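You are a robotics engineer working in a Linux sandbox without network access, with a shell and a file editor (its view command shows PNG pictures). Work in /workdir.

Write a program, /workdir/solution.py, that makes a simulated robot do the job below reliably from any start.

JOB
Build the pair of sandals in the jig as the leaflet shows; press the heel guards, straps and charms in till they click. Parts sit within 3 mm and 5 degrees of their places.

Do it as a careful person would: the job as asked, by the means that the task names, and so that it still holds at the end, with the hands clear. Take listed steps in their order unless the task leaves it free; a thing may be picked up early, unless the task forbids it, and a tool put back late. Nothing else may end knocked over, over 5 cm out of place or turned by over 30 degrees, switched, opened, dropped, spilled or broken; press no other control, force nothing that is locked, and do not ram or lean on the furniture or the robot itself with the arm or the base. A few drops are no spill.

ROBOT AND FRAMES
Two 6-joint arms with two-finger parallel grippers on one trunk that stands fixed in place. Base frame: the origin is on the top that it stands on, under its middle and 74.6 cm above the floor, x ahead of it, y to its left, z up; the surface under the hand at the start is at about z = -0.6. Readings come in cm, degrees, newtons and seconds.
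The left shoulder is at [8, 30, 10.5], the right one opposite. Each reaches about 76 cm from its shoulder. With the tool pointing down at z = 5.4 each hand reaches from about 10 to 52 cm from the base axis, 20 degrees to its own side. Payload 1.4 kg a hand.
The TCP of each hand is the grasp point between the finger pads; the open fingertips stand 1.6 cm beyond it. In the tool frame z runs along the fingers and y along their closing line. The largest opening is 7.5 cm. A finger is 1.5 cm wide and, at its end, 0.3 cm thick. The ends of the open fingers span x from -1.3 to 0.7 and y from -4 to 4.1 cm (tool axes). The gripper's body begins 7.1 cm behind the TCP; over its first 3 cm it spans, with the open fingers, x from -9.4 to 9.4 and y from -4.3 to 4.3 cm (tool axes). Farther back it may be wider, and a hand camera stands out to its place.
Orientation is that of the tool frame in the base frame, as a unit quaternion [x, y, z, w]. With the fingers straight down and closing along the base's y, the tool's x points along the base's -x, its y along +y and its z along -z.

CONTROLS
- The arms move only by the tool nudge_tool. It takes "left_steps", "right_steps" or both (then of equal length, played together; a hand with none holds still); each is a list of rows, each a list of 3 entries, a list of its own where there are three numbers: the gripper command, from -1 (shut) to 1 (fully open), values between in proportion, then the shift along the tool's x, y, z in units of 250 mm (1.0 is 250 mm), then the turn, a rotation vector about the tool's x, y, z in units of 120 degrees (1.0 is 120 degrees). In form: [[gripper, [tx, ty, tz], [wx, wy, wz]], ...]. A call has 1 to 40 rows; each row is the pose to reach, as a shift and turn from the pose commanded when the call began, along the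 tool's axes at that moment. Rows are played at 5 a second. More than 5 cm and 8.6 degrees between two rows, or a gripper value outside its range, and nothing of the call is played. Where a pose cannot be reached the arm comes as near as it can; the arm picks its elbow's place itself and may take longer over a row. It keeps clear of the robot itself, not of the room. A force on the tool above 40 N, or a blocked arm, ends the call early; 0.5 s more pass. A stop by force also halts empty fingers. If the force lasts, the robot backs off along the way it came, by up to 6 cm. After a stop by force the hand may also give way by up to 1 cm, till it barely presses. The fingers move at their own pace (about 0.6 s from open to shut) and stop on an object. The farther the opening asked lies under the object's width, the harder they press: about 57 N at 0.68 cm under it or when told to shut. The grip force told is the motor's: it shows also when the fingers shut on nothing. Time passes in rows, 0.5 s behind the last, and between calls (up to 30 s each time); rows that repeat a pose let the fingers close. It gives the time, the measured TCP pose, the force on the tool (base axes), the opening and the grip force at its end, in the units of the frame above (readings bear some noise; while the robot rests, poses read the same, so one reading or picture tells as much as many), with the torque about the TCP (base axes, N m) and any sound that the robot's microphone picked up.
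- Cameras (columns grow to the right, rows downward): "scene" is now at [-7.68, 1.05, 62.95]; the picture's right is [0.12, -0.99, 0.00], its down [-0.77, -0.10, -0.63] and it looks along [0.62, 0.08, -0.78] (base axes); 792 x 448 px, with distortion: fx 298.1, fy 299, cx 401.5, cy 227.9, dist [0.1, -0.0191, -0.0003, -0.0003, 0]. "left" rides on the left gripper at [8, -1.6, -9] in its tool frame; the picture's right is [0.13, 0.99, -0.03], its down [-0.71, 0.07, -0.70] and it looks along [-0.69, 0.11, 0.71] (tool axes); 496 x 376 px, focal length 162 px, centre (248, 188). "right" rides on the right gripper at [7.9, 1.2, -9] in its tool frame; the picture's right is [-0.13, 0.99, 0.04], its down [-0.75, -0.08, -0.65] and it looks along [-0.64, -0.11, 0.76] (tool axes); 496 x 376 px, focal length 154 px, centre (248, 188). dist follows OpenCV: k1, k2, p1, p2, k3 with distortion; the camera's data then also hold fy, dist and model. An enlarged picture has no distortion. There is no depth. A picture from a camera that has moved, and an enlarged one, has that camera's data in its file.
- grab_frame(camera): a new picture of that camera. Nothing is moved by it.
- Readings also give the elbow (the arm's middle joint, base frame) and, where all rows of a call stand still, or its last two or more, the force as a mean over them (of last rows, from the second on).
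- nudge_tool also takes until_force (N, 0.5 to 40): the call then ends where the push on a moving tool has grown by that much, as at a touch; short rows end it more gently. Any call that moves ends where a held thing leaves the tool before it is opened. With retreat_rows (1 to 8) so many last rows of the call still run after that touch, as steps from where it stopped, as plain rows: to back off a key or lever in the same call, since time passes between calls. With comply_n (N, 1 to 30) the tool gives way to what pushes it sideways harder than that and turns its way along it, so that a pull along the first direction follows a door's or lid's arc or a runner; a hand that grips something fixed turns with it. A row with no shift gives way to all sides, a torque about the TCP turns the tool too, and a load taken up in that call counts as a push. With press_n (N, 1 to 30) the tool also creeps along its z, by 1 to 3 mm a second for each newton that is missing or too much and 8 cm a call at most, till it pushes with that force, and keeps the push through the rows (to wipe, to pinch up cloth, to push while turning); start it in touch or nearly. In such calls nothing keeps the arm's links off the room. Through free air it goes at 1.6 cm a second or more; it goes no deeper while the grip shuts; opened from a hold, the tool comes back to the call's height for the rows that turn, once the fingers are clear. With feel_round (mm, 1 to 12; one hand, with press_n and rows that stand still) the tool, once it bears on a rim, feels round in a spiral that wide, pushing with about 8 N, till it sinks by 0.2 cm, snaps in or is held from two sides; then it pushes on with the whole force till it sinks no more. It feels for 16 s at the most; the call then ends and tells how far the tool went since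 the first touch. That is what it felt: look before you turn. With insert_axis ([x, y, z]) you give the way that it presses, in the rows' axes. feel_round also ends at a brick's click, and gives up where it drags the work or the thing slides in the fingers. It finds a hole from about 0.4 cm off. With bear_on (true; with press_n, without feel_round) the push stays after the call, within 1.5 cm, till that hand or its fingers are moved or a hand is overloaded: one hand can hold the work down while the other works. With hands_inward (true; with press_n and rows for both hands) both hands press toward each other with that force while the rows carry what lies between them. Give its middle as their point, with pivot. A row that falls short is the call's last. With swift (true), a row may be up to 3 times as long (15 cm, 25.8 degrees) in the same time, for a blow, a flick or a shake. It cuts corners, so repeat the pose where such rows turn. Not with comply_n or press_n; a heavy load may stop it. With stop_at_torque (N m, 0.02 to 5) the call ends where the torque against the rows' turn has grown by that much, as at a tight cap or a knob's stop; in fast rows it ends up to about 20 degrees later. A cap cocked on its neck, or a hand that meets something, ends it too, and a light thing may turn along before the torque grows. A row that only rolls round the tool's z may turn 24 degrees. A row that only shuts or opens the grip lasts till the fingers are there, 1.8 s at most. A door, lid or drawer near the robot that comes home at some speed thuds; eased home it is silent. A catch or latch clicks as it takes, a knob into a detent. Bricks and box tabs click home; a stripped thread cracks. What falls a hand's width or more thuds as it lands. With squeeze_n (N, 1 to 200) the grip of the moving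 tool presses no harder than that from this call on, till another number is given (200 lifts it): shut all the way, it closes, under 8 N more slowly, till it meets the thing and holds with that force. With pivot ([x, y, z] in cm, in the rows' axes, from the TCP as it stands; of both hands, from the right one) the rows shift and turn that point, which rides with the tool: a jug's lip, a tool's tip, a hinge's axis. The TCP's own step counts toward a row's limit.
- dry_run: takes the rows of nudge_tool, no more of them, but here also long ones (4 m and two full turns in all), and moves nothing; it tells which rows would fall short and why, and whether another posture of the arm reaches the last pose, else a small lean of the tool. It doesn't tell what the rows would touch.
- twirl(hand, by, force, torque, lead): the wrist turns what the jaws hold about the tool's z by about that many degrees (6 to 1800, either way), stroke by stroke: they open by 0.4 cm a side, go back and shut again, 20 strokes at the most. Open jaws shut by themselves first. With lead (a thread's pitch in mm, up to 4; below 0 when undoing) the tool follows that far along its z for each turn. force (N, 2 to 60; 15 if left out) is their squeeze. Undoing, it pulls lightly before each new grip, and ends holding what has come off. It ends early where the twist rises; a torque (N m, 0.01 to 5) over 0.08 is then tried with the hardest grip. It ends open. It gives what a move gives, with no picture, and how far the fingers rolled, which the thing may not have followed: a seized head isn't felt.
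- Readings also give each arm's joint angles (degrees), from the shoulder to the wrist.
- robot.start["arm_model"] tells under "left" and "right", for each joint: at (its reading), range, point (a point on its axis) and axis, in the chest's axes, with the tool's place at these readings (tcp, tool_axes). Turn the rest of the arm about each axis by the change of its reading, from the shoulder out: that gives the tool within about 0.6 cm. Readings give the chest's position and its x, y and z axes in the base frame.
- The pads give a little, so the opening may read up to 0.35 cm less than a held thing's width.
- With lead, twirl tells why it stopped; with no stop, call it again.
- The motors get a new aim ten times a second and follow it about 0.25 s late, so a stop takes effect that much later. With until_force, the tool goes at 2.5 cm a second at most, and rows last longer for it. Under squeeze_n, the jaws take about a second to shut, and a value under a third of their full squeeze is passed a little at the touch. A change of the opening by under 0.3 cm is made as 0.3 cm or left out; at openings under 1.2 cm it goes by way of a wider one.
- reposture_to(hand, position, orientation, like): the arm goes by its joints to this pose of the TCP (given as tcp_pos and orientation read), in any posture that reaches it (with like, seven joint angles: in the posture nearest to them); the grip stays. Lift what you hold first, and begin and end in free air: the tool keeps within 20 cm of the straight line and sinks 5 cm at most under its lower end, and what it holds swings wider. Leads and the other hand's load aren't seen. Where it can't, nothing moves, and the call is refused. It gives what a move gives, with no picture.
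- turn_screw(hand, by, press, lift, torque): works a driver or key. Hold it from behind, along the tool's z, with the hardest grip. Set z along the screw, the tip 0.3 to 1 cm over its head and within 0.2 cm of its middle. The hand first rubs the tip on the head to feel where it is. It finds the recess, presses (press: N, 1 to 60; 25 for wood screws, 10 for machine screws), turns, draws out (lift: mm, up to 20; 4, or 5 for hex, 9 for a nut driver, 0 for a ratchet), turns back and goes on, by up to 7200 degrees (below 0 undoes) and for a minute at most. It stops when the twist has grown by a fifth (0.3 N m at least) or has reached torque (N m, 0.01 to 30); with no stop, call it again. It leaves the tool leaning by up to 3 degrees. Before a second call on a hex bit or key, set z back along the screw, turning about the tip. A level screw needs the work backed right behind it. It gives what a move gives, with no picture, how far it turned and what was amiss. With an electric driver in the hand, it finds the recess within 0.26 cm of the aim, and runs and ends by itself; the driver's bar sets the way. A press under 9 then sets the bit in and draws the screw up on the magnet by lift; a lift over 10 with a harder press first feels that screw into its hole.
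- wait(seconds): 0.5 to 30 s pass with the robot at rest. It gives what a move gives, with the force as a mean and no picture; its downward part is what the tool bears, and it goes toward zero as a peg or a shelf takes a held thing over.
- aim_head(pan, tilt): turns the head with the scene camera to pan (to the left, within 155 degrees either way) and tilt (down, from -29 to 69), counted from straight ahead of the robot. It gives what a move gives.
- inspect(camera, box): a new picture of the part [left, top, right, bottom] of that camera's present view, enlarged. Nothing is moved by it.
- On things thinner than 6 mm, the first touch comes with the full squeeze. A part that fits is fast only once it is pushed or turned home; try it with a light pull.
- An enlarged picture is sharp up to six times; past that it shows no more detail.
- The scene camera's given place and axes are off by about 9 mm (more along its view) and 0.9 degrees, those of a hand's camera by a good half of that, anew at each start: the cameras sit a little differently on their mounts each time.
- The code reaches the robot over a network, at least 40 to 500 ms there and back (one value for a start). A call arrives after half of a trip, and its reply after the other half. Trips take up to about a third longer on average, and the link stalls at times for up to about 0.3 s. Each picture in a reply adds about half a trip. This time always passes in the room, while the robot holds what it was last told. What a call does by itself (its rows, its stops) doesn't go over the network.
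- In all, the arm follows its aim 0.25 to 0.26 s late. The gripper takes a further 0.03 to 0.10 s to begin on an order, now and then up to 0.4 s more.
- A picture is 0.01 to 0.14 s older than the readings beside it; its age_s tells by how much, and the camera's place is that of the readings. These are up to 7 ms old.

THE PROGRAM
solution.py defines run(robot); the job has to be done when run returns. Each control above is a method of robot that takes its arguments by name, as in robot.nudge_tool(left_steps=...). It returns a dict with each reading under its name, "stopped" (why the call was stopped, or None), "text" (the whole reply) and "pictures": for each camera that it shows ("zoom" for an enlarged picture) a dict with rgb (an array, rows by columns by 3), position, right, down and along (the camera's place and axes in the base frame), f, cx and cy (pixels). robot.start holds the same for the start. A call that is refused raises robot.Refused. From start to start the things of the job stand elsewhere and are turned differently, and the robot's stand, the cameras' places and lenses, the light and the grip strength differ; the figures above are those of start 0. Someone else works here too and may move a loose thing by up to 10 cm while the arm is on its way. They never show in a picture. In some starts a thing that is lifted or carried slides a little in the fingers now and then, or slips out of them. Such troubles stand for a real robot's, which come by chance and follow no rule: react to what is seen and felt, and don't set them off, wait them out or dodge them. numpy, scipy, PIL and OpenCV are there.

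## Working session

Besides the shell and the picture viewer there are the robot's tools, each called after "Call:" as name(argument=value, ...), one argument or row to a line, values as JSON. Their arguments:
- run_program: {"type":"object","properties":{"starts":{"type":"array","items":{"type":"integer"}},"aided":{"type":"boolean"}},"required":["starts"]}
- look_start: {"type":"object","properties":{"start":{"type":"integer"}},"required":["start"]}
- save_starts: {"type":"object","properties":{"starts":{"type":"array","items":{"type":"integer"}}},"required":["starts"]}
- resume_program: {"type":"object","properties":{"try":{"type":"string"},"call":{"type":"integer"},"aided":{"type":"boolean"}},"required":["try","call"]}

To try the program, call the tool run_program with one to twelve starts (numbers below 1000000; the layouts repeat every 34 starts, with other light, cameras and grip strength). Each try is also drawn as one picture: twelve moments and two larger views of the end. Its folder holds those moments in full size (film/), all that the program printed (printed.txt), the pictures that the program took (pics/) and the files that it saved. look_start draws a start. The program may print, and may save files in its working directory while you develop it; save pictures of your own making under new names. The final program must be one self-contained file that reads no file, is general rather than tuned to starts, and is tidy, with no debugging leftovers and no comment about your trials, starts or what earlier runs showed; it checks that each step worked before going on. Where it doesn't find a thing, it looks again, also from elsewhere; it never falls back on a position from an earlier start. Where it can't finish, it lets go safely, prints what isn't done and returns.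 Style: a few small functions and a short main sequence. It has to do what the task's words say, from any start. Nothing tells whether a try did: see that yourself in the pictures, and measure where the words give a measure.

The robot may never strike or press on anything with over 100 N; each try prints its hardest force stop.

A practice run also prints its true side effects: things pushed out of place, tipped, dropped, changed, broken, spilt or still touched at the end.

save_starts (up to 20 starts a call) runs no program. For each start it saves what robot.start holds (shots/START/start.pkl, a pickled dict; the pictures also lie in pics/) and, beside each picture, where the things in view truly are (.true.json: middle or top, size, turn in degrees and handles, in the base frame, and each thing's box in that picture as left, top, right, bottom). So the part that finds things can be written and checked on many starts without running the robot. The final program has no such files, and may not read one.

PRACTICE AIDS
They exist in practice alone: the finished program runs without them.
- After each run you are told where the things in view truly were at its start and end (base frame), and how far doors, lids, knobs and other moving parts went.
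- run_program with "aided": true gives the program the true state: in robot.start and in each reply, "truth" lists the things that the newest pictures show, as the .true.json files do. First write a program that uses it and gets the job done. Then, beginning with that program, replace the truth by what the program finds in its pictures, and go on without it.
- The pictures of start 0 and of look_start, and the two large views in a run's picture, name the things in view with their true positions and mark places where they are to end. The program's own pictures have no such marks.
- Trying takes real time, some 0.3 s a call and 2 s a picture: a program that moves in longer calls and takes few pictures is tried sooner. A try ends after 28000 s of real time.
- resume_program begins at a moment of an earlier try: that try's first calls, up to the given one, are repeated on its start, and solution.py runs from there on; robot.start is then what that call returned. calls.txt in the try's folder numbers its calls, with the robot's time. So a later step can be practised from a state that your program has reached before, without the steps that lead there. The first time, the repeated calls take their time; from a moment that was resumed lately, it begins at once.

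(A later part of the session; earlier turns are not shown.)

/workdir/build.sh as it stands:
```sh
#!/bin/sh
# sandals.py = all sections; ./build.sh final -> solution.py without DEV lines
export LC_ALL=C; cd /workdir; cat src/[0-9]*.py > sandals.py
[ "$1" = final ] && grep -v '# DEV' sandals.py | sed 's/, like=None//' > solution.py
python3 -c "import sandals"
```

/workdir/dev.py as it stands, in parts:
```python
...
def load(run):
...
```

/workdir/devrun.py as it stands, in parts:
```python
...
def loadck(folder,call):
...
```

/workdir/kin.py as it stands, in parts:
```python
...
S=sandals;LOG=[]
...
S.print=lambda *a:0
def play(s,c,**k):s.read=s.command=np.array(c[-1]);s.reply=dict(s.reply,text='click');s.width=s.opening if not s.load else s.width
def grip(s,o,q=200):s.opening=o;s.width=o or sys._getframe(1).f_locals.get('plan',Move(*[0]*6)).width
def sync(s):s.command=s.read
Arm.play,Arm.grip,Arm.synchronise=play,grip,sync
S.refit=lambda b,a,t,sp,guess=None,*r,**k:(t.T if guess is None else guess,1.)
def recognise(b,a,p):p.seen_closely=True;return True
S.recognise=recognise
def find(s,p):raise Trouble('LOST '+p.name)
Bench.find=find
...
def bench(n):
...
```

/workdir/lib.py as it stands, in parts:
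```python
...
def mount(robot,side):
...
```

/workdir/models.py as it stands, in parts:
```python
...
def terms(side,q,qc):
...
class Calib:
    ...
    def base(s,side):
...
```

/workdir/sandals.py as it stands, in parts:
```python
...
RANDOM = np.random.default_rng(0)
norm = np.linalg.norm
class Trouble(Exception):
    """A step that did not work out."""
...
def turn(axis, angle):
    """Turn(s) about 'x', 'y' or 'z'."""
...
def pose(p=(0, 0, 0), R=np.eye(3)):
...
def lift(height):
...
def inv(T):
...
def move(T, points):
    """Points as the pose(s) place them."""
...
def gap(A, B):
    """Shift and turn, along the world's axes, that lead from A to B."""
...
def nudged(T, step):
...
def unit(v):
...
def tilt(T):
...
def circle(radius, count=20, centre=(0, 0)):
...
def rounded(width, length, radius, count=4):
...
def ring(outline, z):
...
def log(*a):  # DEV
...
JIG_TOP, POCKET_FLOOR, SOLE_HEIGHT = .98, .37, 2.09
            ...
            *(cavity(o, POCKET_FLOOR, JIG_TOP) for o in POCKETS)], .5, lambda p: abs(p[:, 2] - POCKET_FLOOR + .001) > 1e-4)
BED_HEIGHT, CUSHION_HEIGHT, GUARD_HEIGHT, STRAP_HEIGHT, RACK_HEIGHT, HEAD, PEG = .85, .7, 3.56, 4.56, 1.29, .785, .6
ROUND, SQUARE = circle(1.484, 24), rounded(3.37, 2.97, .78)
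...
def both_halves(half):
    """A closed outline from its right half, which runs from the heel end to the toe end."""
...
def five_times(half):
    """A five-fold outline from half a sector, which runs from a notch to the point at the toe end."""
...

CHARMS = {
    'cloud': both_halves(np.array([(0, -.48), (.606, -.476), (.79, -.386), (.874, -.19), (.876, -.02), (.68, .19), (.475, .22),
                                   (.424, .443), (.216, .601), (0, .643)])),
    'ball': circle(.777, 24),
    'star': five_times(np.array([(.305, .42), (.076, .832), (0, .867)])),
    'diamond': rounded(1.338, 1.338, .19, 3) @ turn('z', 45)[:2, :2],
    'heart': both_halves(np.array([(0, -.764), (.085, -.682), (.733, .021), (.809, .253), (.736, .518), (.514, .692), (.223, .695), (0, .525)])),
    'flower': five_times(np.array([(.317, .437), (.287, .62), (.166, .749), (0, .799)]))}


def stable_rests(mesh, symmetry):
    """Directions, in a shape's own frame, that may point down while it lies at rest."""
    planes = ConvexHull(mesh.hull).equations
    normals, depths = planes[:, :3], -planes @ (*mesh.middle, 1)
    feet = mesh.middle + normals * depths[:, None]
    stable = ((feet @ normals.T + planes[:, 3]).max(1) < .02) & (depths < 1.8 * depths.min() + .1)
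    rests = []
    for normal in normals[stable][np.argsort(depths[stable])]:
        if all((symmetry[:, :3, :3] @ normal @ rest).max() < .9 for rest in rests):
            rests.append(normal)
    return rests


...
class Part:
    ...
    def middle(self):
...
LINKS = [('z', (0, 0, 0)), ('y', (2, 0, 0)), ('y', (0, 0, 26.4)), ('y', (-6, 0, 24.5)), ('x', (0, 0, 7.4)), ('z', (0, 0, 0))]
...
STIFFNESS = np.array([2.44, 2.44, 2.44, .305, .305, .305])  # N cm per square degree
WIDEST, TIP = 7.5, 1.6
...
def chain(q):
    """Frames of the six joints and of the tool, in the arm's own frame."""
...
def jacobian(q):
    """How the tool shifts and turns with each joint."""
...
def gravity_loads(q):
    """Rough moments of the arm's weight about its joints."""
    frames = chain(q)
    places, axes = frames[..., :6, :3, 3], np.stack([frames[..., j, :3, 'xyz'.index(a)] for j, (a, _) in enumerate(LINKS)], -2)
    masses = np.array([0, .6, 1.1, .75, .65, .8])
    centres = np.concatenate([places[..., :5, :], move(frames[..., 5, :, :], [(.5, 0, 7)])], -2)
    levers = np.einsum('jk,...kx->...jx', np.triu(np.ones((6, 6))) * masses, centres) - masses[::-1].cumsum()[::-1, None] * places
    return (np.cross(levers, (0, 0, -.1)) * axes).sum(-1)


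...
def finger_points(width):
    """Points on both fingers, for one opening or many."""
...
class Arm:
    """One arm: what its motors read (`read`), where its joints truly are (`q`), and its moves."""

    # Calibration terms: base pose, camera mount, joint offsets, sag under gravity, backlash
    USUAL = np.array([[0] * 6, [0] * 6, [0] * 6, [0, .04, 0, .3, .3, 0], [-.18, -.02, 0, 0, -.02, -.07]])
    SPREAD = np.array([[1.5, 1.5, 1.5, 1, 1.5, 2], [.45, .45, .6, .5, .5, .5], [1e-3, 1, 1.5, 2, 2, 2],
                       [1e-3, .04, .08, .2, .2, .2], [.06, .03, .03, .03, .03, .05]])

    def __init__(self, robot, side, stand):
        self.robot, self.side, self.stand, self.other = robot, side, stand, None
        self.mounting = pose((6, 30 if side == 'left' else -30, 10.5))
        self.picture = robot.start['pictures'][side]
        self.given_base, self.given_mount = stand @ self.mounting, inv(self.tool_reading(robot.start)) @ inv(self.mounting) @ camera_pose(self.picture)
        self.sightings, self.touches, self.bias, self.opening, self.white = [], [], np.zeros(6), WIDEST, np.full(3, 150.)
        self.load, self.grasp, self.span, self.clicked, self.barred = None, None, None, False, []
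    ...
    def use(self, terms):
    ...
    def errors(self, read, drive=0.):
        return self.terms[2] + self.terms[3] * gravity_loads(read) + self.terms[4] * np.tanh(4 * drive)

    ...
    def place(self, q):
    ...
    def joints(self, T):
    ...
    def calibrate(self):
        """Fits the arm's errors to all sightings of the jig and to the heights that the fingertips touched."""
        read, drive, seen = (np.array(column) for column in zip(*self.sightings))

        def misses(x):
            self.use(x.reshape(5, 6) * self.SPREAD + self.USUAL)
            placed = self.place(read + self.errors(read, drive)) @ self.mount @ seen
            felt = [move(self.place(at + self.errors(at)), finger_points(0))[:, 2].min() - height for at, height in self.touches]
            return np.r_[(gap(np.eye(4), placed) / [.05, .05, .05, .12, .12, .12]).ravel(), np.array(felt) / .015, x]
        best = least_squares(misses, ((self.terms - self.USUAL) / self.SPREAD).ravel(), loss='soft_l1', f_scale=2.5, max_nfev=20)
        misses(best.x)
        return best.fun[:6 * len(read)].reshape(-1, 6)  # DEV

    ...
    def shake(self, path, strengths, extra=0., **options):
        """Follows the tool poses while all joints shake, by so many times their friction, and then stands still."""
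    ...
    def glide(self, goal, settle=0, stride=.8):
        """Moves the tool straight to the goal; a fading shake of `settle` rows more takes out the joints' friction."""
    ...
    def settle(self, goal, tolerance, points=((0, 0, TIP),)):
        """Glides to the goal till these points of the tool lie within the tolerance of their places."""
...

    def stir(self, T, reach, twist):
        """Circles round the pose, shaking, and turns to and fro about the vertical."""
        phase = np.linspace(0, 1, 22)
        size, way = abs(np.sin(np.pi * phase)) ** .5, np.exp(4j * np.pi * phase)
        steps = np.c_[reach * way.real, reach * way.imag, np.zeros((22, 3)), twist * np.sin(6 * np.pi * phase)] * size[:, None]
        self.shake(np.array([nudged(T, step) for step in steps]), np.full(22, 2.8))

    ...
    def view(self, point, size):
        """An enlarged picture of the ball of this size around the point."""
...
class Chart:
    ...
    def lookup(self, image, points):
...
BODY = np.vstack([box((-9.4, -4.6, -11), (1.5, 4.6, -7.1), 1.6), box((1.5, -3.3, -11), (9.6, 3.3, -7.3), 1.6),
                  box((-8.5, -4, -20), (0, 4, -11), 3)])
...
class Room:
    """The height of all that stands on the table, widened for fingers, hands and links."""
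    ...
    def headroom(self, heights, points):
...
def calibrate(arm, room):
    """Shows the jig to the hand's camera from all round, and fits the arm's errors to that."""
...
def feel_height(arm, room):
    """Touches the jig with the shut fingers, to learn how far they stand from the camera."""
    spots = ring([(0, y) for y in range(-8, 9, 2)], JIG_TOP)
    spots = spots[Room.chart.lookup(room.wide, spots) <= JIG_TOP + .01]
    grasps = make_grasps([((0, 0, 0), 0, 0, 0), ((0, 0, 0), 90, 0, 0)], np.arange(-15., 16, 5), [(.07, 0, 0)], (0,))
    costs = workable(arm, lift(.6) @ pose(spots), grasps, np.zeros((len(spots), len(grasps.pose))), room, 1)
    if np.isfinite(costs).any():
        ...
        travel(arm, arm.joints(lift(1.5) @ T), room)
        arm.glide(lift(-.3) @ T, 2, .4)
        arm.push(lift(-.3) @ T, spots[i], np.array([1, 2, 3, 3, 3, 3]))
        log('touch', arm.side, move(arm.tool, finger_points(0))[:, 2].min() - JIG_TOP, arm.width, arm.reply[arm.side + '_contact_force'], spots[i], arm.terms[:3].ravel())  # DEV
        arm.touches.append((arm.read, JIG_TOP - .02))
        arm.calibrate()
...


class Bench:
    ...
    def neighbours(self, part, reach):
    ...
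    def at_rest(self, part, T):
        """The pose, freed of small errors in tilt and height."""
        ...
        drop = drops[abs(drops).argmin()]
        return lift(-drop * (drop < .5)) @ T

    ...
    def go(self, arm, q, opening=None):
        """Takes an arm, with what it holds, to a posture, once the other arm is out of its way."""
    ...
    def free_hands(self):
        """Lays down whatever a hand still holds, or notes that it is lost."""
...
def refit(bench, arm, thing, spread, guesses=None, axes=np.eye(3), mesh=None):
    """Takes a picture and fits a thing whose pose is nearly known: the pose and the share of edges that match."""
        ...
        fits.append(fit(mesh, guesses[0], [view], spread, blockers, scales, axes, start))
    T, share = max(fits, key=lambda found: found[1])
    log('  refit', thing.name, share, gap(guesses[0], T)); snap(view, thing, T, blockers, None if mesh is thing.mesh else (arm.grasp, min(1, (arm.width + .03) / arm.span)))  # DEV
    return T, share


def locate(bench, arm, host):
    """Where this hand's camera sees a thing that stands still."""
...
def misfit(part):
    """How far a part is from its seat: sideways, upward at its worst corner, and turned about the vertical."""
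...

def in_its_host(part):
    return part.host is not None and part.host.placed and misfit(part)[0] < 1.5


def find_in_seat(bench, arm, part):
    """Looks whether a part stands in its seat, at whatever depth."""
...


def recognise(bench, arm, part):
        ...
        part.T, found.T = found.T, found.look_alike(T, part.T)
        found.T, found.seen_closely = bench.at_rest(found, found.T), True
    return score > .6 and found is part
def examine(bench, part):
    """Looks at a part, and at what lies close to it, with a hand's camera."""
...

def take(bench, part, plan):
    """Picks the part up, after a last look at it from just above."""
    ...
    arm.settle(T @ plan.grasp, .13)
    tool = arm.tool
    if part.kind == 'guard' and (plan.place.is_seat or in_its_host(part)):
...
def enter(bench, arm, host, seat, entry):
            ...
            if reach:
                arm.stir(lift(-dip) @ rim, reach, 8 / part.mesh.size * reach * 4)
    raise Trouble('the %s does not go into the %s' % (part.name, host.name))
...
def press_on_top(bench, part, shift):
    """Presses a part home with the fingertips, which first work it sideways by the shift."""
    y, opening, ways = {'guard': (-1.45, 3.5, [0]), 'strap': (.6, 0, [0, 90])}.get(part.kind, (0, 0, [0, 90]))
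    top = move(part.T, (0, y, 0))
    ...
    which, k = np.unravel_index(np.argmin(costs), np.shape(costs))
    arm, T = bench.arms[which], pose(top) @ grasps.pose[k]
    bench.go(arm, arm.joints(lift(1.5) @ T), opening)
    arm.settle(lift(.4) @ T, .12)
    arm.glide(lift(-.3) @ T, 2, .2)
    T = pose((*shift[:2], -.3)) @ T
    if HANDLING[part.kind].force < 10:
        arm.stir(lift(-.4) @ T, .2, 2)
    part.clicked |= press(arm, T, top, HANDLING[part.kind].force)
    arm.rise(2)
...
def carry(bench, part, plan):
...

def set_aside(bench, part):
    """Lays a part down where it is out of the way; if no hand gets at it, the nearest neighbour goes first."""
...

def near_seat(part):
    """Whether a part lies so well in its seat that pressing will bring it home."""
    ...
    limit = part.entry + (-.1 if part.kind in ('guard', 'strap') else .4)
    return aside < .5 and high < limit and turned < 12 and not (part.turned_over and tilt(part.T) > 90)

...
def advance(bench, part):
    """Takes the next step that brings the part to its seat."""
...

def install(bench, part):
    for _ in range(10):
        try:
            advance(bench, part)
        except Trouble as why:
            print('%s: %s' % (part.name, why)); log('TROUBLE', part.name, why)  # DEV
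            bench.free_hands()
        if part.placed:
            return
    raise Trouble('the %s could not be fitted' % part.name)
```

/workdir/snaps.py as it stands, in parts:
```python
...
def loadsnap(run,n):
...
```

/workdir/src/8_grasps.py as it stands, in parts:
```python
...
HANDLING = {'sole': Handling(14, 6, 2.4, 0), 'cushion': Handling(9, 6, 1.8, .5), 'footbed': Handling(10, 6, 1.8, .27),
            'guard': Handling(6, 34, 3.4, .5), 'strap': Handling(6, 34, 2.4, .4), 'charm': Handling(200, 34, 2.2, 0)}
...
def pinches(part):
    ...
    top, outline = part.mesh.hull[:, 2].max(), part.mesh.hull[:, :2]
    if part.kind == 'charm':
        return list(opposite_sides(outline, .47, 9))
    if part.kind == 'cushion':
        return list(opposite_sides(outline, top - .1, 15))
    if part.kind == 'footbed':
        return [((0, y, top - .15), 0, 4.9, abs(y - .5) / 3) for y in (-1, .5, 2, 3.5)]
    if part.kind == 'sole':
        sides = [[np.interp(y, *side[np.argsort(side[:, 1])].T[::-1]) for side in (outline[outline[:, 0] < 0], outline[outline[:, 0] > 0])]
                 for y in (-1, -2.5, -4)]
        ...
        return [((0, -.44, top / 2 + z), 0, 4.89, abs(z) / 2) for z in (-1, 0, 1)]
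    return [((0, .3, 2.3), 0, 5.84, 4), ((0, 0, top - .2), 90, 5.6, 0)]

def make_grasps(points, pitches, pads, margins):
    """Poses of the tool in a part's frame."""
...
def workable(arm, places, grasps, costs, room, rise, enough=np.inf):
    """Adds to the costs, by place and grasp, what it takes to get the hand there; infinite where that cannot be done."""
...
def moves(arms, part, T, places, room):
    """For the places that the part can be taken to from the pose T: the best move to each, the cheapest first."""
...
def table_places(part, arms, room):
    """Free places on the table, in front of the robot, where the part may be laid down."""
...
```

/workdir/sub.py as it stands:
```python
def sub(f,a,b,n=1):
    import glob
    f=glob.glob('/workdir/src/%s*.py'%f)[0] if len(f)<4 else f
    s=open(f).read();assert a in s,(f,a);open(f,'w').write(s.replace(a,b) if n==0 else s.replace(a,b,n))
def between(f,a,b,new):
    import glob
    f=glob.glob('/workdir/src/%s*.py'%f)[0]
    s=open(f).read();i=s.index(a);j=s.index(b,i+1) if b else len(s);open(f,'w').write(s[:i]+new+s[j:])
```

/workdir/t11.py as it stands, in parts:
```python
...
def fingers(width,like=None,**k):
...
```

```bash
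cd /workdir && export OPENBLAS_NUM_THREADS=1; python3 - <<'E'
from snaps import *
import devrun
b=devrun.loadck('043_start7',993)
for n in (635,647,701,871,993,1000,1010,1024,1039,996,1049,1056,1082,1087,1094,1097):
    d=loadsnap('043_start7',n)
    t=[t for t in d['truth'] if d['name'].split()[1] in t['name']] if isinstance(d['truth'],list) else d['truth']
    print(n,d['name'][:9],[(x['centre'],x['yaw'],x['tilt'],x['foot_top_z']) for x in t],[(x['name'][:6],x['foot_top_z']) for x in d['truth'] if n in(701,1024) and ('charm' in x['name'] or 'strap' in x['name'])])
E
python3 snaps.py 4 043_start7 635 701 1010 1039 1046 1049 1069 1097; grep -A12 "^635 .*misfit" runs/043_start7/log.txt | grep push | cut -c1-120
```

```text
635 red heart [] []
647 red heart [] []
701 red heart [] [('orange', [0.5, 5.1]), ('yellow', [4.5, 5.9]), ('blue b', [4.5, 5.9]), ('white ', [-0.8, 0.4]), ('teal s', [0.5, 5.1]), ('purple', [4.5, 5.9])]
871 red heart [] []
993 red heart [] []
1000 red heart [] []
1010 red heart [] []
1024 red heart [] [('orange', [0.5, 5.1]), ('yellow', [4.5, 5.9]), ('blue b', [4.5, 5.9]), ('white ', [-0.8, 0.4]), ('teal s', [0.5, 5.1]), ('purple', [4.5, 5.9])]
1039 red heart [] []
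996 white clo [([37.0, -37.3, -0.2], -25.0, 90, [-0.8, 0.4])] []
1049 white clo [([37.0, -37.3, -0.2], -25.0, 90, [-0.8, 0.4])] []
1056 white clo [([37.4, -36.6, -0.2], -34.0, 90, [-0.8, 0.4])] []
1082 white clo [([38.9, -34.8, -0.2], -34.0, 90, [-0.8, 0.4])] []
1087 white clo [([38.6, -34.8, 1.6], -32.0, 89, [1.0, 2.2])] []
1094 white clo [([34.1, -37.0, -0.2], -55.0, 90, [-0.8, 0.4])] []
1097 white clo [([34.1, -37.0, -0.2], -55.0, 90, [-0.8, 0.4])] []
639 1380s   push 6.8 [2.2, -1.9, 6.3] [-0.06 -0.24 -0.11 -1.    0.26 -0.56]
640 1382s   push 13.6 [-2.5, 2.9, 10.0] [-0.07 -0.34 -0.29 -1.18  0.43 -0.54]
641 1384s   push 20.4 [2.6, -1.6, 19.1] [-0.13 -0.34 -0.37 -1.39  0.36 -0.95]
642 1386s   push 27.2 [1.7, -0.9, 25.8] [-0.16 -0.56 -0.65 -1.84  0.67 -0.6 ]
643 1388s   push 34.0 [1.8, -1.0, 30.6] [-0.21 -0.66 -1.12 -2.45  1.41 -0.65]
652 1409s   push 6.8 [0.4, 0.4, 4.4] [-0.09 -0.29 -0.53 -1.01  0.63 -0.34]
653 1411s   push 13.6 [-0.9, 2.3, 9.6] [-0.05 -0.41 -0.68 -1.43  0.58 -0.53]
```

View /workdir/v/a.png

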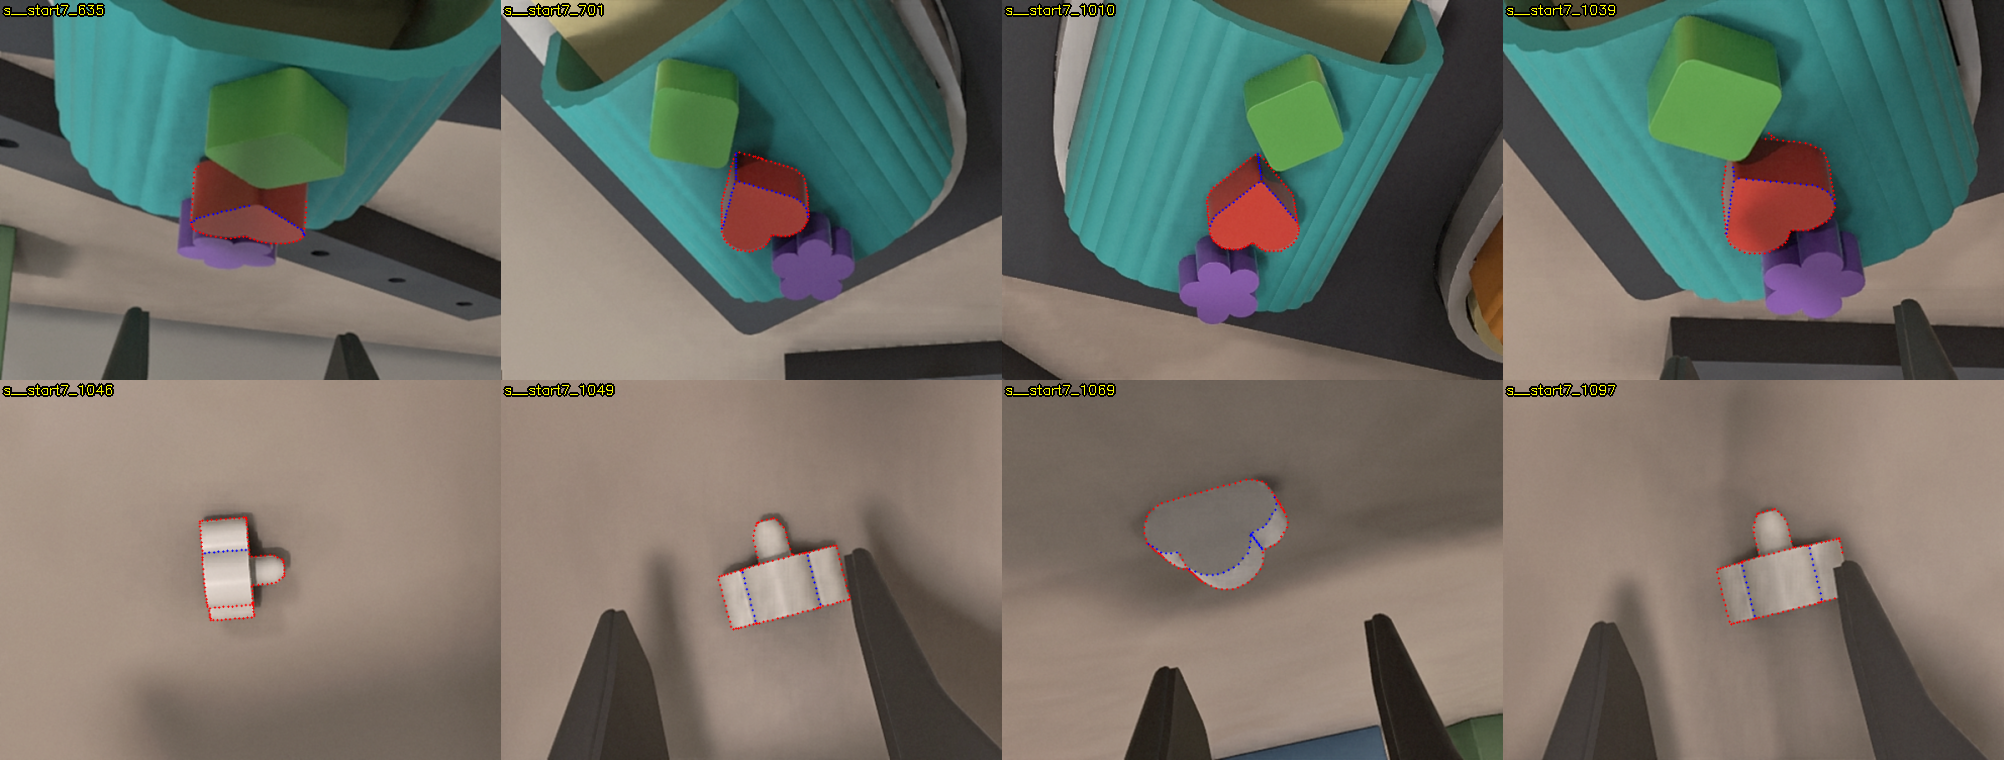

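```bash
cd /workdir && export OPENBLAS_NUM_THREADS=1 && grep " jig left" runs/043_start7/log.txt | sed 's/  */ /g' | cut -c1-80; grep -h calibrated runs/02[3-9]*/log.txt | sed 's/  */ /g' | cut -c1-70; python3 - <<'E'
from snaps import *
import devrun
b=devrun.loadck('043_start7',993)
for a in b.arms:
    print(a.calibrate().round(1) if a.side=='left' else '');print(a.terms)
    a.touches=[];a.calibrate();print(a.terms[1])
E
```

```text
28 28s jig left 0.82 [-0.99 -1.41 -1.16 -2.91 -0.07 -0.94]
30 32s jig left 0.86 [-1.3 0.7 0.17 -0.27 -0.6 -0.11]
33 41s jig left 0.81 [ 1. -0.16 0.68 -0.85 -0.29 -0.2 ]
35 44s jig left 0.77 [-0.11 0.09 0. -0.08 0.16 0.18]
37 49s jig left 0.83 [-0.07 0.03 0.03 -0.2 -0.55 0.03]
40 56s jig left 0.85 [-0.14 0.13 0.03 -0.15 0.21 0.07]
43 63s jig left 0.83 [-0.45 -0.05 -0.53 -0.19 0.85 0.31]
45 67s jig left 0.84 [ 0.02 0.01 -0.03 -0.2 -0.4 0.22]
47 70s jig left 0.79 [ 0.08 -0.01 -0.03 -0.03 -0.25 0.04]
49 75s jig left 0.83 [-0.17 0.06 -0.31 -0.25 0.67 0.09]
49 68s calibrated left [0.82 0.6 0.89 1.32 1.68 1.2 ] [167.25 159.25 1
77 133s calibrated right [0.9 0.45 1.94 0.95 1.52 0.55] [138.5 136.25 
50 72s calibrated left [0.9 0.75 1.55 1.41 0.93 0.87] [132.75 133.75 1
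76 127s calibrated right [0.44 0.74 0.73 0.34 0.63 0.64] [106.5 114. 1
49 68s calibrated left [0.95 0.59 1.06 1.41 1.45 0.8 ] [167.5 159.5 15
78 133s calibrated right [0.68 0.89 1.5 1.1 1.49 0.65] [131.25 129.25 
45 76s calibrated left [0.57 0.57 0.48 0.69 1.86 0.44] [203.25 207.25 
72 136s calibrated right [0.47 0.71 1.06 0.6 0.84 0.43] [151. 155. 158
50 72s calibrated left [1.05 0.86 1.45 1.11 0.68 1.01] [131.5 134.5 12
76 127s calibrated right [0.76 1.35 0.85 0.99 1.17 0.7 ] [100.5 107.5 
49 72s calibrated left [0.83 0.74 1.33 0.95 1.67 0.78] [169.5 167.5 16
77 136s calibrated right [0.76 0.82 0.65 0.83 0.8 0.57] [115.25 106.5 
45 78s calibrated left [0.58 0.58 0.46 0.89 1.75 0.55] [203. 206.5 205
72 138s calibrated right [0.52 0.73 0.68 0.57 0.82 0.46] [149.75 153.5
50 78s calibrated left [1.04 0.79 1.27 0.91 1.82 1.09] [168.5 166.5 16
78 140s calibrated right [0.85 0.94 0.5 0.79 0.85 0.75] [121.5 113. 10
[[ 1.6 -1.3 -1.3  1.   2.  -0.4]
 [-0.6 -1.1  2.4  2.8 -0.8 -0.7]
 [ 1.7 -1.2  1.4 -0.3 -3.2 -2.3]
 [-1.4  0.5  0.5  0.3  0.3  0.4]
 [ 0.1  0.2  0.1 -0.4 -2.8  0.4]
 [-0.2  1.4  0.8 -0.4  1.4 -0.7]
 [-1.6  0.4 -2.5  0.2  1.9  1. ]
 [ 0.2 -0.1 -0.5 -2.2 -0.4  2.1]
 [ 1.   0.1 -0.6  0.  -1.6  0.7]
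 [-0.6  1.  -1.8 -0.3  2.3 -0.6]]
[[ 2.18  0.28  0.22  1.04  0.07  1.32]
 [ 0.01 -0.22 -1.51 -0.15  0.41  0.41]
 [ 0.   -0.2  -1.51 -2.19 -0.97  0.46]
 [-0.    0.1   0.38 -0.    0.27  0.01]
 [-0.11 -0.02  0.02 -0.01 -0.05 -0.07]]
[-0.   -0.36 -1.35 -0.14  0.41  0.42]

[[ 2.3   1.02  0.19  0.47 -0.55  1.06]
 [ 0.03 -0.03  0.03  0.11  0.13  0.07]
 [ 0.   -0.36  0.35 -4.11 -1.55 -0.35]
 [ 0.    0.04 -0.02  0.28  0.29 -0.01]
 [-0.12 -0.04  0.01 -0.01 -0.05 -0.07]]
[ 0.03 -0.03  0.03  0.11  0.13  0.07]
```

```bash
cd /workdir && export OPENBLAS_NUM_THREADS=1 && cat > t40.py <<'E'
from dev import *
import devrun,collections,os
D=collections.defaultdict(list)
for r in sorted(glob.glob('runs/0[2-9]*_start*')):
    if not os.path.exists(r+'/log.txt') or 'calibrated right' not in open(r+'/log.txt').read():continue
    c=sorted(glob.glob(r+'/ck*.pkl'))
    if not c:continue
    try:b=devrun.loadck(r[5:],int(c[0][-8:-4]))
    except Exception as e:print(r,e);continue
    for a in b.arms:D[int(r.split('start')[1]),a.side].append(a)
out={}
for k,v in D.items():
    a=v[-1];a.sightings=[s for x in v for s in x.sightings];a.touches=[s for x in v for s in getattr(x,'touches',[])];a.other=None;a.picture=None;out[k]=a;print(k,len(a.sightings),len(a.touches))
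pickle.dump(out,open('calibs.pkl','wb'))
E
python3 t40.py; cat > t41.py <<'E'
from dev import *
D=pickle.load(open('calibs.pkl','rb'))
def run(a,extra,n,show=0):
    read,drive,seen=(np.array(c) for c in zip(*a.sightings));G=gravity_loads(read)
    def misses(x):
        a.use(x[:30].reshape(5,6)*a.SPREAD+a.USUAL);q=read+a.errors(read,drive)
        q,s=extra(q,seen,x[30:],read,drive,G)
        return np.r_[(gap(np.eye(4),a.place(q)@a.mount@s)/[.05,.05,.05,.12,.12,.12]).ravel(),x]
    b=least_squares(misses,np.r_[((a.t0-a.USUAL)/a.SPREAD).ravel(),np.zeros(n)],max_nfev=15);misses(b.x)
    return b.cost,b.x[30:],b.fun[:6*len(read)].reshape(-1,6).std(0)
def focal(q,s,x,*r):
    s=s.copy();s[:,2,3]*=1+.02*x[0];return q,s
E={'none':(lambda q,s,x,*r:(q,s),0),'gain':(lambda q,s,x,r,d,G:(q+.01*x*(r-r.mean(0)),s),6),'gsign':(lambda q,s,x,r,d,G:(q+.3*x*np.tanh(8*G),s),6),
'sag':(lambda q,s,x,r,d,G:(q+.5*x*G,s),6),'focal':(focal,1),'drive':(lambda q,s,x,r,d,G:(q+.3*x*d,s),6)}
if __name__=='__main__':
  for a in D.values():a.t0=a.terms
  for name,(f,n) in E.items():
    R=[run(a,f,n) for a in D.values()];print(name,np.array([r[0] for r in R]).round())
    if name in('gain','focal','gsign','sag'):print(np.array([r[1] for r in R]).T.round(1))
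E
python3 t41.py
```

```text
(0, 'left') 10 1
(0, 'right') 10 1
(3, 'left') 10 1
(3, 'right') 10 1
(12, 'left') 10 1
(12, 'right') 10 1
(7, 'left') 20 2
(7, 'right') 20 2
none [ 47.  46.  43.  15.  29.  15. 118.  42.]
gain [38. 26. 33. 14. 27. 13. 77. 39.]
[[ 0.5  0.1  0.   0.1  0.4  0.5 -0.2  0.1]
 [ 0.5  0.4  0.5 -0.1  0.1 -0.   0.5  0.3]
 [ 1.1  0.4 -0.2  0.3  0.4  0.1  0.2  0.4]
 [ 1.4 -1.2 -1.   0.4  0.3 -0.3 -1.3 -0. ]
 [-0.8 -0.8 -1.2 -0.1 -0.1  0.4 -0.2  0.2]
 [-0.2 -0.   0.   0.  -0.1 -0.1 -0.1  0.1]]
gsign [46. 16. 23. 15. 27. 11. 64. 41.]
[[ 0.   0.   0.   0.  -0.   0.   0.   0. ]
 [ 0.1  1.3  0.9  0.3  0.2  0.4  1.3 -0.2]
 [-0.  -0.   0.   0.  -0.   0.   0.   0.1]
 [-0.1  0.5  0.5 -0.   0.4  0.6  0.4 -0.3]
 [ 0.5  0.4  1.   0.1  0.1  0.1  0.3 -0.1]
 [ 0.8 -0.3 -0.1 -0.1 -0.2  0.3  0.7 -1.1]]
sag [42. 35. 33. 15. 28. 15. 84. 42.]
[[-0.   0.   0.   0.  -0.   0.   0.  -0. ]
 [-0.1  0.1  0.1 -0.   0.  -0.   0.1 -0. ]
 [ 0.1  1.4  1.   0.1  0.4 -0.   1.6 -0.2]
 [-1.6 -0.3 -0.6 -0.5 -0.1 -0.2 -0.7  0. ]
 [ 0.1  1.   1.5  0.1  0.4  0.2 -0.  -0.1]
 [ 0.3 -0.2 -0.1 -0.1 -0.1  0.1  0.2 -0.4]]
focal [ 45.  42.  36.  15.  29.  14. 106.  40.]
[[-0.4 -0.6 -0.7  0.  -0.1 -0.3 -0.7 -0.3]]
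drive [ 44.  43.  40.  14.  26.  10. 112.  40.]
```

```bash
cd /workdir && export OPENBLAS_NUM_THREADS=1 && cat > t42.py <<'E'
from dev import *
from scipy.sparse import lil_matrix
D=list(pickle.load(open('calibs.pkl','rb')).values())
K=np.array([1.4]*3+[.175]*3)
def moments(q):
    frames=chain(q);places=frames[...,:6,:3,3];axes=np.stack([frames[...,j,:3,'xyz'.index(a)] for j,(a,_) in enumerate(LINKS)],-2)
    # first moments (kg cm) of links 1..5 along their axes -> torque
    B=[]
    for link,ax in ((1,2),(1,0),(2,2),(2,0),(3,2),(5,2),(5,0)):
        B.append((np.cross(frames[...,link,None,:3,ax],(0,0,-.1))*axes).sum(-1)*(np.arange(6)<=link))
    return np.stack(B,-1)
M0=np.array([3.3*26.4,0,2.2*24.5,-2.2*6,1.55*7.4,.8*7,.4]);MS=np.array([30,5,1,6,6,2,1.])
for a in D:
    a.r,a.d,a.s=(np.array(c) for c in zip(*a.sightings));a.B=moments(a.r)
SP=np.array([[1.5,1.5,1.5,1,1.5,2],[.45,.45,.8,.5,.5,.5],[1e-3,1,1.5,2,2,2]])
NC=7+6+6+6;NP=18+12
def common(c):return M0+MS*c[:7],np.exp(c[7:13])*[.35,.35,.35,.1,.1,.1],np.array([.03,.04,.04,.3,.3,.3])*np.exp(c[13:19]),.2*np.exp(c[19:25])
def res(a,c,x):
    M,tau,sag,play=common(c);t=x[:18].reshape(3,6)*SP;a.use(t);tq=a.B@M-K*a.d
    q=a.r+t[2]+sag*(1+.3*x[18:24])*tq+play*(1+.4*x[24:])*np.tanh(tq/tau)
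    return np.r_[(gap(np.eye(4),a.place(q)@a.mount@a.s)/[.05,.05,.05,.12,.12,.12]).ravel(),x]
def f(x):return np.concatenate([res(a,x[:NC],x[NC+i*NP:NC+i*NP+NP]) for i,a in enumerate(D)]+[x[:NC]])
def jac(x):
    r0=f(x);J=np.zeros((len(r0),len(x)));o=np.cumsum([0]+[6*len(a.r)+NP for a in D])
    for k in range(NC):y=x.copy();y[k]+=1e-5;J[:,k]=(f(y)-r0)/1e-5
    for k in range(NP):
        y=x.copy();y[NC+k::NP]+=1e-5;d=(f(y)-r0)/1e-5
        for i in range(len(D)):J[o[i]:o[i+1],NC+i*NP+k]=d[o[i]:o[i+1]]
    return J
b=least_squares(f,np.zeros(NC+NP*len(D)),jac,max_nfev=40);x=b.x
for v in common(x[:NC]):print(v)
print(np.sqrt(np.diag(np.linalg.inv(b.jac.T@b.jac)))[:NC])
for i,a in enumerate(D):
    y=x[NC+i*NP:][:NP];r=res(a,x[:NC],y);print(round(r@r/2),r[:-NP].reshape(-1,6).std(0),a.terms[1,:3],a.terms[0,2:5],y[24:].round(1))
E
python3 t42.py
```

```text
[ 87.64   0.03  53.95 -14.49  12.43   7.06  -0.  ]
[0.27 0.19 0.35 0.08 0.14 0.18]
[0.02 0.04 0.01 0.16 0.21 0.24]
[0.14 0.36 0.19 0.09 0.11 0.14]
[0.21 0.96 1.   0.8  0.78 0.87 0.32 0.3  0.82 1.   0.74 0.53 0.75 0.96 0.19 0.53 0.33 0.83 0.96 0.22 0.26 0.94 0.33 0.55 0.65]
51 [0.79 0.66 0.66 1.64 1.77 1.12] [ 0.26  0.2  -0.39] [-0.6   1.22  0.57] [-0.6 -0.  -0.  -0.   0.1  0.2]
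16 [0.6  0.35 0.46 0.7  0.96 0.55] [-0.39 -0.04  0.67] [-0.23  1.33  0.07] [ 0.3  0.2 -0.   0.4 -0.2 -0.6]
25 [0.93 0.52 0.6  1.26 0.91 0.77] [ 0.12  0.35 -0.2 ] [-0.51  0.61  0.63] [ 0.  -0.3  0.  -0.1 -0.2  0. ]
14 [0.46 0.65 0.72 0.29 0.67 0.61] [-0.11 -0.01  0.42] [-0.28  1.21  0.68] [ 0.4  0.1  0.  -0.  -0.1 -0.3]
25 [0.71 0.67 0.53 0.83 1.56 0.43] [0.27 0.21 0.4 ] [-0.41  1.38  0.12] [ 0.2  0.1 -0.  -0.2  0.4 -0.1]
10 [0.38 0.62 0.44 0.55 0.55 0.46] [-0.24 -0.1   0.17] [-0.45  1.2  -0.04] [-0.1  0.1 -0.   0.   0.1  0.1]
63 [1.18 0.81 0.5  0.92 1.18 1.06] [-0.   -0.3  -1.43] [ 0.23  1.07 -0.03] [-1.3  0.2  0.  -0.6 -0.5  0.4]
42 [0.89 0.97 0.51 0.71 0.78 0.81] [ 0.02 -0.02  0.02] [ 0.21  0.66 -0.42] [-0.1 -0.1  0.  -0.  -0.1 -0.3]
```

```bash
cd /workdir && export OPENBLAS_NUM_THREADS=1 && python3 - <<'E'
from sub import *
# arm: play that follows the load
sub('4_',"[(.5, 0, 7)]","[(0, 0, 8.8)]")
sub('4_',"[0, .04, 0, .3, .3, 0], [-.18, -.02, 0, 0, -.02, -.07]])","[.02, .04, .02, .2, .22, .2], [.14, .33, .15, .1, .11, .14]])")
sub('4_',"[1e-3, .04, .08, .2, .2, .2], [.06, .03, .03, .03, .03, .05]])","[.01, .02, .06, .15, .15, .1], [.05, .12, .05, .08, .05, .05]])")
sub('4_',"[.45, .45, .6, .5, .5, .5]","[.45, .45, .8, .5, .5, .5]")
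sub('4_',"joint offsets, sag under gravity, backlash","joint offsets, and the joints' sag and play under load")
sub('4_',"        return self.terms[2] + self.terms[3] * gravity_loads(read) + self.terms[4] * np.tanh(4 * drive)",
"""        loads = gravity_loads(read) - np.degrees(STIFFNESS) / 100 * drive
        return self.terms[2] + self.terms[3] * loads + self.terms[4] * np.tanh(loads / (.27, .2, .35, .08, .14, .18))""")
sub('4_',"self.errors(at)), finger_points(0))[:, 2].min() - height for at, height in self.touches]","self.errors(at, push)), finger_points(0))[:, 2].min() - JIG_TOP for at, push in self.touches]")
sub('4_',"to all sightings of the jig and to the heights that the fingertips touched","to all sightings and touches of the jig")
sub('7_',"arm.touches.append((arm.read, JIG_TOP - .02))","arm.touches.append((arm.read, arm.command - arm.read))")
between('4_','    def stir(','    def grip(','''    def give(self, T, point):
        """How far the joints give for each newton with which a point that rides with the tool presses down."""
        force, lever = -self.base[2, :3], self.base[:3, :3].T @ (point - T[:3, 3])
        return jacobian(self.joints(T)).T @ np.r_[force, np.radians(np.cross(lever, force))] / STIFFNESS

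    def stir(self, T, point, reach, twist):
        """Presses lightly with the point while the tool circles round the pose and turns to and fro."""
        phase = np.linspace(0, 1, 22)
        size, way = abs(np.sin(np.pi * phase)) ** .5, np.exp(4j * np.pi * phase)
        steps = np.c_[reach * way.real, reach * way.imag, np.zeros((22, 3)), twist * np.sin(6 * np.pi * phase)] * size[:, None]
        self.shake(np.array([nudged(T, step) for step in steps]), np.full(22, 2.8), 3 * self.give(T, point))

    def push(self, T, point, forces):
        """Presses straight down with the point, with these forces one after the other."""
        self.shake(np.array([T] * len(forces)), np.full(len(forces), 2.), np.outer(forces, self.give(T, point)))

    def touch_down(self, T, level):
        """Lowers the fingers from the pose till they touch a surface near this level. Returns the surface's height."""
        T = lift(level - .2 - move(T, finger_points(self.width))[:, 2].min()) @ T
        self.glide(T, 2, .4)
        self.push(T, move(T, (0, 0, TIP)), np.array([1, 2, 3, 3, 3, 3]))
        return move(self.tool, finger_points(self.width))[:, 2].min()

''')
sub('7_','''        arm.glide(lift(-.3) @ T, 2, .4)
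        arm.push(lift(-.3) @ T, spots[i], np.array([1, 2, 3, 3, 3, 3]))
''','''        arm.touch_down(T, JIG_TOP)
''')
sub('7_',"drop * (drop < .5)","drop * (drop < .62)")
sub('7_',"arm.width, arm.reply[arm.side + '_contact_force'], spots[i], arm.terms[:3].ravel())","arm.terms[1, :3])")
# charm sizes
sub('2_',".785, .6",".8, .6")
between('2_','CHARMS = {','def stable_rests','''CHARMS = {
    'cloud': both_halves(np.array([(0, -.492), (.621, -.488), (.81, -.396), (.896, -.195), (.898, -.02), (.697, .195), (.487, .226),
                                   (.435, .454), (.221, .616), (0, .659)])),
    'ball': circle(.78, 24),
    'star': five_times(np.array([(.309, .425), (.077, .842), (0, .878)])),
    'diamond': rounded(1.37, 1.37, .195, 3) @ turn('z', 45)[:2, :2],
    'heart': both_halves(np.array([(0, -.773), (.086, -.69), (.742, .021), (.819, .256), (.745, .524), (.52, .7), (.226, .703), (0, .531)])),
    'flower': five_times(np.array([(.323, .446), (.293, .632), (.169, .764), (0, .815)]))}


''')
sub('8_',"((0, 0, top - .2), 90, 5.6, 0)]","((0, 0, top - 1), 90, 5.6, 0)]")
# skills
sub('9_','''    T, share = max(fits, key=lambda found: found[1])
''','''    T, share = max(fits, key=lambda found: found[1])
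    if len(guesses) == 1:  # a small thing's size tells little of its distance
        sight = unit(move(T, mesh.middle) - view.T[:3, 3])
        off, way = np.array([move(T, mesh.middle) - middles[0], sight]) @ axes / spread[:3]
        T = pose(-sight * (off @ way) / (way @ way + (mesh.size / .3) ** 2)) @ T
''')
between('9_','def in_its_host','def find_in_seat','''def in_its_host(part):
    return part.host is not None and part.host.placed and misfit(part)[0] < 1.5 and misfit(part)[1] > -1


''')
sub('9_',"found.T, found.seen_closely = bench.at_rest(found, found.T), True","found.T, found.seen_closely = found.T if in_its_host(found) else bench.at_rest(found, found.T), True")
between('9_','def take(','    tool = arm.tool','''def feel_beside(bench, arm, part, T):
    """Touches the surface beside a part, if the fingers get there from the pose: how much higher it is than thought."""
    room, level = bench.room(part), move(part.T, part.mesh.hull)[:, 2].min()
    points = move(T, np.vstack([finger_points(arm.width), BODY]))
    lowest = points[points[:, 2].argmin()]
    flat = room.headroom(room.wide, points) > lowest[2] - level - .05 and Room.chart.lookup(room.fine, lowest) > level - .1
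    return arm.touch_down(T, level) - level if flat and lowest[2] < level + 1.2 else np.inf


def close_in(bench, part, plan):
    """Brings the open fingers round the part, with a last look at it from just above. Returns the part's pose."""
    arm, above = plan.arm, lift(HANDLING[part.kind].rise)
    bench.go(arm, arm.joints(above @ part.T @ plan.grasp), plan.opening)
    arm.glide(above @ part.T @ plan.grasp, 4)
    T, share = refit(bench, arm, part, (.25, .25, .15, 2, 2, 5))
    if share > .45:
        arm.glide(lift(-.6) @ above @ T @ plan.grasp, 3)
        higher = feel_beside(bench, arm, part, T @ plan.grasp) if part.mesh.size < 5 else np.inf
        log('  felt', higher)  # DEV
        if abs(higher) < .55:
            T, share = refit(bench, arm, part, (.3, .3, .04, 2, 2, 5), [lift(part.middle[2] + higher - move(T, part.mesh.middle)[2]) @ T])
    if share < .45:
        part.seen_closely = False
        raise Trouble('the %s has moved' % part.name)
    arm.settle(T @ plan.grasp, .1 if part.kind == 'charm' else .13)
    return T


def take(bench, part, plan):
    arm, handling = plan.arm, HANDLING[part.kind]
    part.T = T = close_in(bench, part, plan)
''')
sub('9_',"arm.stir(lift(-dip) @ rim, reach, 8 / part.mesh.size * reach * 4)","arm.stir(lift(-depth) @ rim, move(rim, corners).mean(0), reach, 32 * reach / part.mesh.size * (part.kind != 'charm'))")
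sub('9_',"'strap': (.6, 0, [0, 90])}","'strap': (.6, 0, [0, 90]), 'charm': (0, 0, [60, 90, 120])}")
sub('9_','''    arm, T = bench.arms[which], pose(top) @ grasps.pose[k]
''','''    tips = move(grasps.pose[k], finger_points(opening))
    arm, T = bench.arms[which], pose(top - tips[tips[:, 2] < tips[:, 2].min() + .06].mean(0)) @ grasps.pose[k]
''')
sub('9_','''    arm.settle(lift(.4) @ T, .12)
    arm.glide(lift(-.3) @ T, 2, .2)
    T = pose((*shift[:2], -.3)) @ T
    if HANDLING[part.kind].force < 10:
        arm.stir(lift(-.4) @ T, .2, 2)
''','''    if part.kind == 'charm':
        T = locate(bench, arm, part.host) @ inv(part.host.T) @ T
    arm.settle(lift(.4) @ T, .12)
    arm.glide(lift(-.1) @ T, 2, .2)
    T = pose((*shift[:2], -.1)) @ T
    if HANDLING[part.kind].force < 10:
        arm.stir(lift(-.2) @ T, top, .2, 2)
''')
sub('9_',"return aside < .5 and high < limit and turned < 12 and","return aside < .5 and -1 < high < limit and turned < (3.2 if part.kind == 'charm' else 12) and")
between('9_','def set_aside','def near_seat','''def shove(bench, part):
    """Pushes a part a little way with the shut fingers."""
    arm, T, step = best_shove(bench, part)
    log(' shove', part.name, arm.side, part.middle, step, 180 - tilt(T))  # DEV
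    bench.go(arm, arm.joints(lift(HANDLING[part.kind].rise) @ T), 0)
    arm.settle(T, .2)
    arm.glide(pose(step) @ T, 2, .4)
    arm.glide(pose(.85 * step) @ T)
    arm.rise(HANDLING[part.kind].rise)
    part.T, part.seen_closely = pose(step - unit(step)) @ part.T if part.mesh.size < 9 else None, False


def set_aside(bench, part):
    """Lays a part down where it is out of the way; if no hand gets at it, a neighbour goes first, or it is pushed."""
    for one in [part, *bench.neighbours(part, 3)]:
        if not one.seen_closely:
            examine(bench, one)
        room = bench.room(one)
        for plan in moves(bench.arms, one, one.T, table_places(one, bench.arms, room), room)[:1]:
            return carry(bench, one, plan)
    shove(bench, part)


''')
s=open('src/8_grasps.py').read()
s+='''

def best_shove(bench, part):
    """A push that brings a part nearer to where it can be grasped: the arm, its tool's first pose, and its step."""
    without, outline, foot = bench.room(part), ring(part.outline, 0), move(part.T, part.mesh.hull)[:, 2].min()
    rim = np.linspace(outline, np.roll(outline, 1, 0), 8).reshape(-1, 3) + (0, 0, foot + .55)
    starts, steps, costs = [], [], []
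    for way, share, length in itertools.product(ring(circle(1, 24), 0), (.2, .5, .8), (2.5, 5)):
        aside = np.cross(way, rim)[:, 2]
        met = rim[abs(aside - aside.min() - share * np.ptp(aside)) < .6]
        if without.headroom(without.fine, rim + way * np.linspace(.5, length, 8)[:, None, None]).min() > .45:
            ends = part.middle + np.outer((0, length), way)
            before, after = np.min([abs(norm((ends - arm.base[:3, 3])[:, :2], axis=1) - 32) for arm in bench.arms], 0)
            starts.append(met[np.argmin(met @ way)] - 1.2 * way)
            steps.append(length * way)
            costs.append(3 * (after - before) - length + RANDOM.uniform(0, 3))
    grasps = make_grasps([((0, 0, 0), way, 0, 0) for way in range(0, 180, 15)], np.arange(-42., 43, 6), [(.07, 0, 0)], (0,))
    starts, steps, rise = np.reshape(starts, (-1, 3)), np.reshape(steps, (-1, 3)), HANDLING[part.kind].rise
    totals = []
    for arm in bench.arms:
        total = workable(arm, pose(starts), grasps, np.add.outer(costs, grasps.cost), bench.room(), rise, 2000)
        for share in (1, .5):
            total = np.where(workable(arm, pose(starts + share * steps), grasps, total, without, .5) < np.inf, total, np.inf)
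        totals.append(total)
    if not np.isfinite(totals).any():
        raise Trouble('no hand gets at the %s' % part.name)
    which, i, k = np.unravel_index(np.argmin(totals), np.shape(totals))
    return bench.arms[which], pose(starts[i]) @ grasps.pose[k], steps[i]
'''
open('src/8_grasps.py','w').write(s)
between('9_','def install(',None,'''def install(bench, part):
    for _ in range(12):
        try:
            advance(bench, part)
        except Trouble as why:
            log('TROUBLE', part.name, why)  # DEV
            bench.free_hands()
        if part.placed:
            return
    raise Trouble('the %s could not be fitted' % part.name)
''')
s=open('kin.py').read()
s=s.replace("s.reply=dict(s.reply,text='click');","s.clicked=True;").replace("(t.T if guess is None else guess,1.)","(t.T if guess is None else guess[0],1.)")
s=s.replace("def find(s,p):","""S.feel_beside=lambda *a:np.inf
def shove(b,p,f=S.shove,g=S.best_shove):
    r=g(b,p);S.best_shove=lambda *a:r;T,c=p.T,pose(p.middle);f(b,p);p.T=pose(r[2]-unit(r[2]))@c@turn('z',RANDOM.uniform(-25,25))@inv(c)@T
S.shove=shove
def find(s,p):""").replace("' drag'","' shove'").replace("            total+=","            out+=['shove:'+p.name for l in LOG if l.startswith(' shove')]\n            total+=")
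open('kin.py','w').write(s)
E
./build.sh && (timeout 560 python3 kin.py 0 1 2 3 4 5 > o1 2>&1 & timeout 560 python3 kin.py 7 8 9 11 12 17 > o2 2>&1; wait; cat o1 o2 | cut -c1-420)
```

```text
0 70s 47 moves shove:right footbed FAIL orange heel guard: set() shove:orange heel guard shove:orange heel guard shove:orange heel guard shove:orange heel guard shove:orange heel guard shove:orange heel guard shove:orange heel guard shove:orange heel guard shove:orange heel guard shove:orange heel guard shove:orange heel guard FAIL teal heel guard: set() shove:teal heel guard shove:teal heel guard shove:teal heel gua
1 34s 24 moves FAIL right footbed: {'no hand gets at the it'} shove:right footbed FAIL teal heel guard: {'no hand gets at the it'}
2 59s 44 moves FAIL orange heel guard: set() shove:orange heel guard shove:orange heel guard shove:orange heel guard shove:orange heel guard shove:orange heel guard shove:orange heel guard shove:orange heel guard shove:orange heel guard shove:orange heel guard shove:orange heel guard shove:orange heel guard shove:orange heel guard FAIL teal heel guard: set() shove:teal heel guard shove:teal heel guard shove:teal heel
3 24s 32 moves shove:left footbed shove:left footbed shove:white cloud charm
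4 101s 43 moves FAIL right round cushion: {'no hand gets at the it'} shove:right square cushion FAIL orange heel guard: set() shove:orange heel guard shove:orange heel guard shove:orange heel guard shove:orange heel guard shove:orange heel guard shove:orange heel guard shove:orange heel guard shove:orange heel guard shove:orange heel guard shove:orange heel guard shove:orange heel guard shove:orange heel guard FAIL t
5 53s 42 moves shove:right sole shove:right sole shove:right sole shove:right sole shove:right sole FAIL left round cushion: {'no hand gets at the it'} FAIL teal heel guard: set() shove:teal heel guard shove:teal heel guard shove:teal heel guard shove:teal heel guard shove:teal heel guard shove:teal heel guard shove:teal heel guard shove:teal heel guard shove:teal heel guard shove:teal heel guard
7 19s 27 moves
8 296s 56 moves FAIL left round cushion: {'no hand gets at the it'} FAIL orange heel guard: set() shove:orange heel guard shove:orange heel guard shove:orange heel guard shove:orange heel guard shove:orange heel guard shove:orange heel guard shove:orange heel guard shove:orange heel guard shove:orange heel guard shove:orange heel guard shove:orange heel guard shove:orange heel guard FAIL teal heel guard: set() shove:
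9 221s 42 moves FAIL right square cushion: {'no hand gets at the it'} FAIL orange heel guard: {'no hand gets at the it'} FAIL teal heel guard: set() shove:teal heel guard shove:teal heel guard shove:teal heel guard shove:teal heel guard shove:teal heel guard shove:teal heel guard shove:teal heel guard shove:teal heel guard shove:teal heel guard shove:teal heel guard shove:teal heel guard FAIL white cloud charm: {'no 
11 19s 22 moves FAIL yellow star charm: {'no hand gets at the it'}
```

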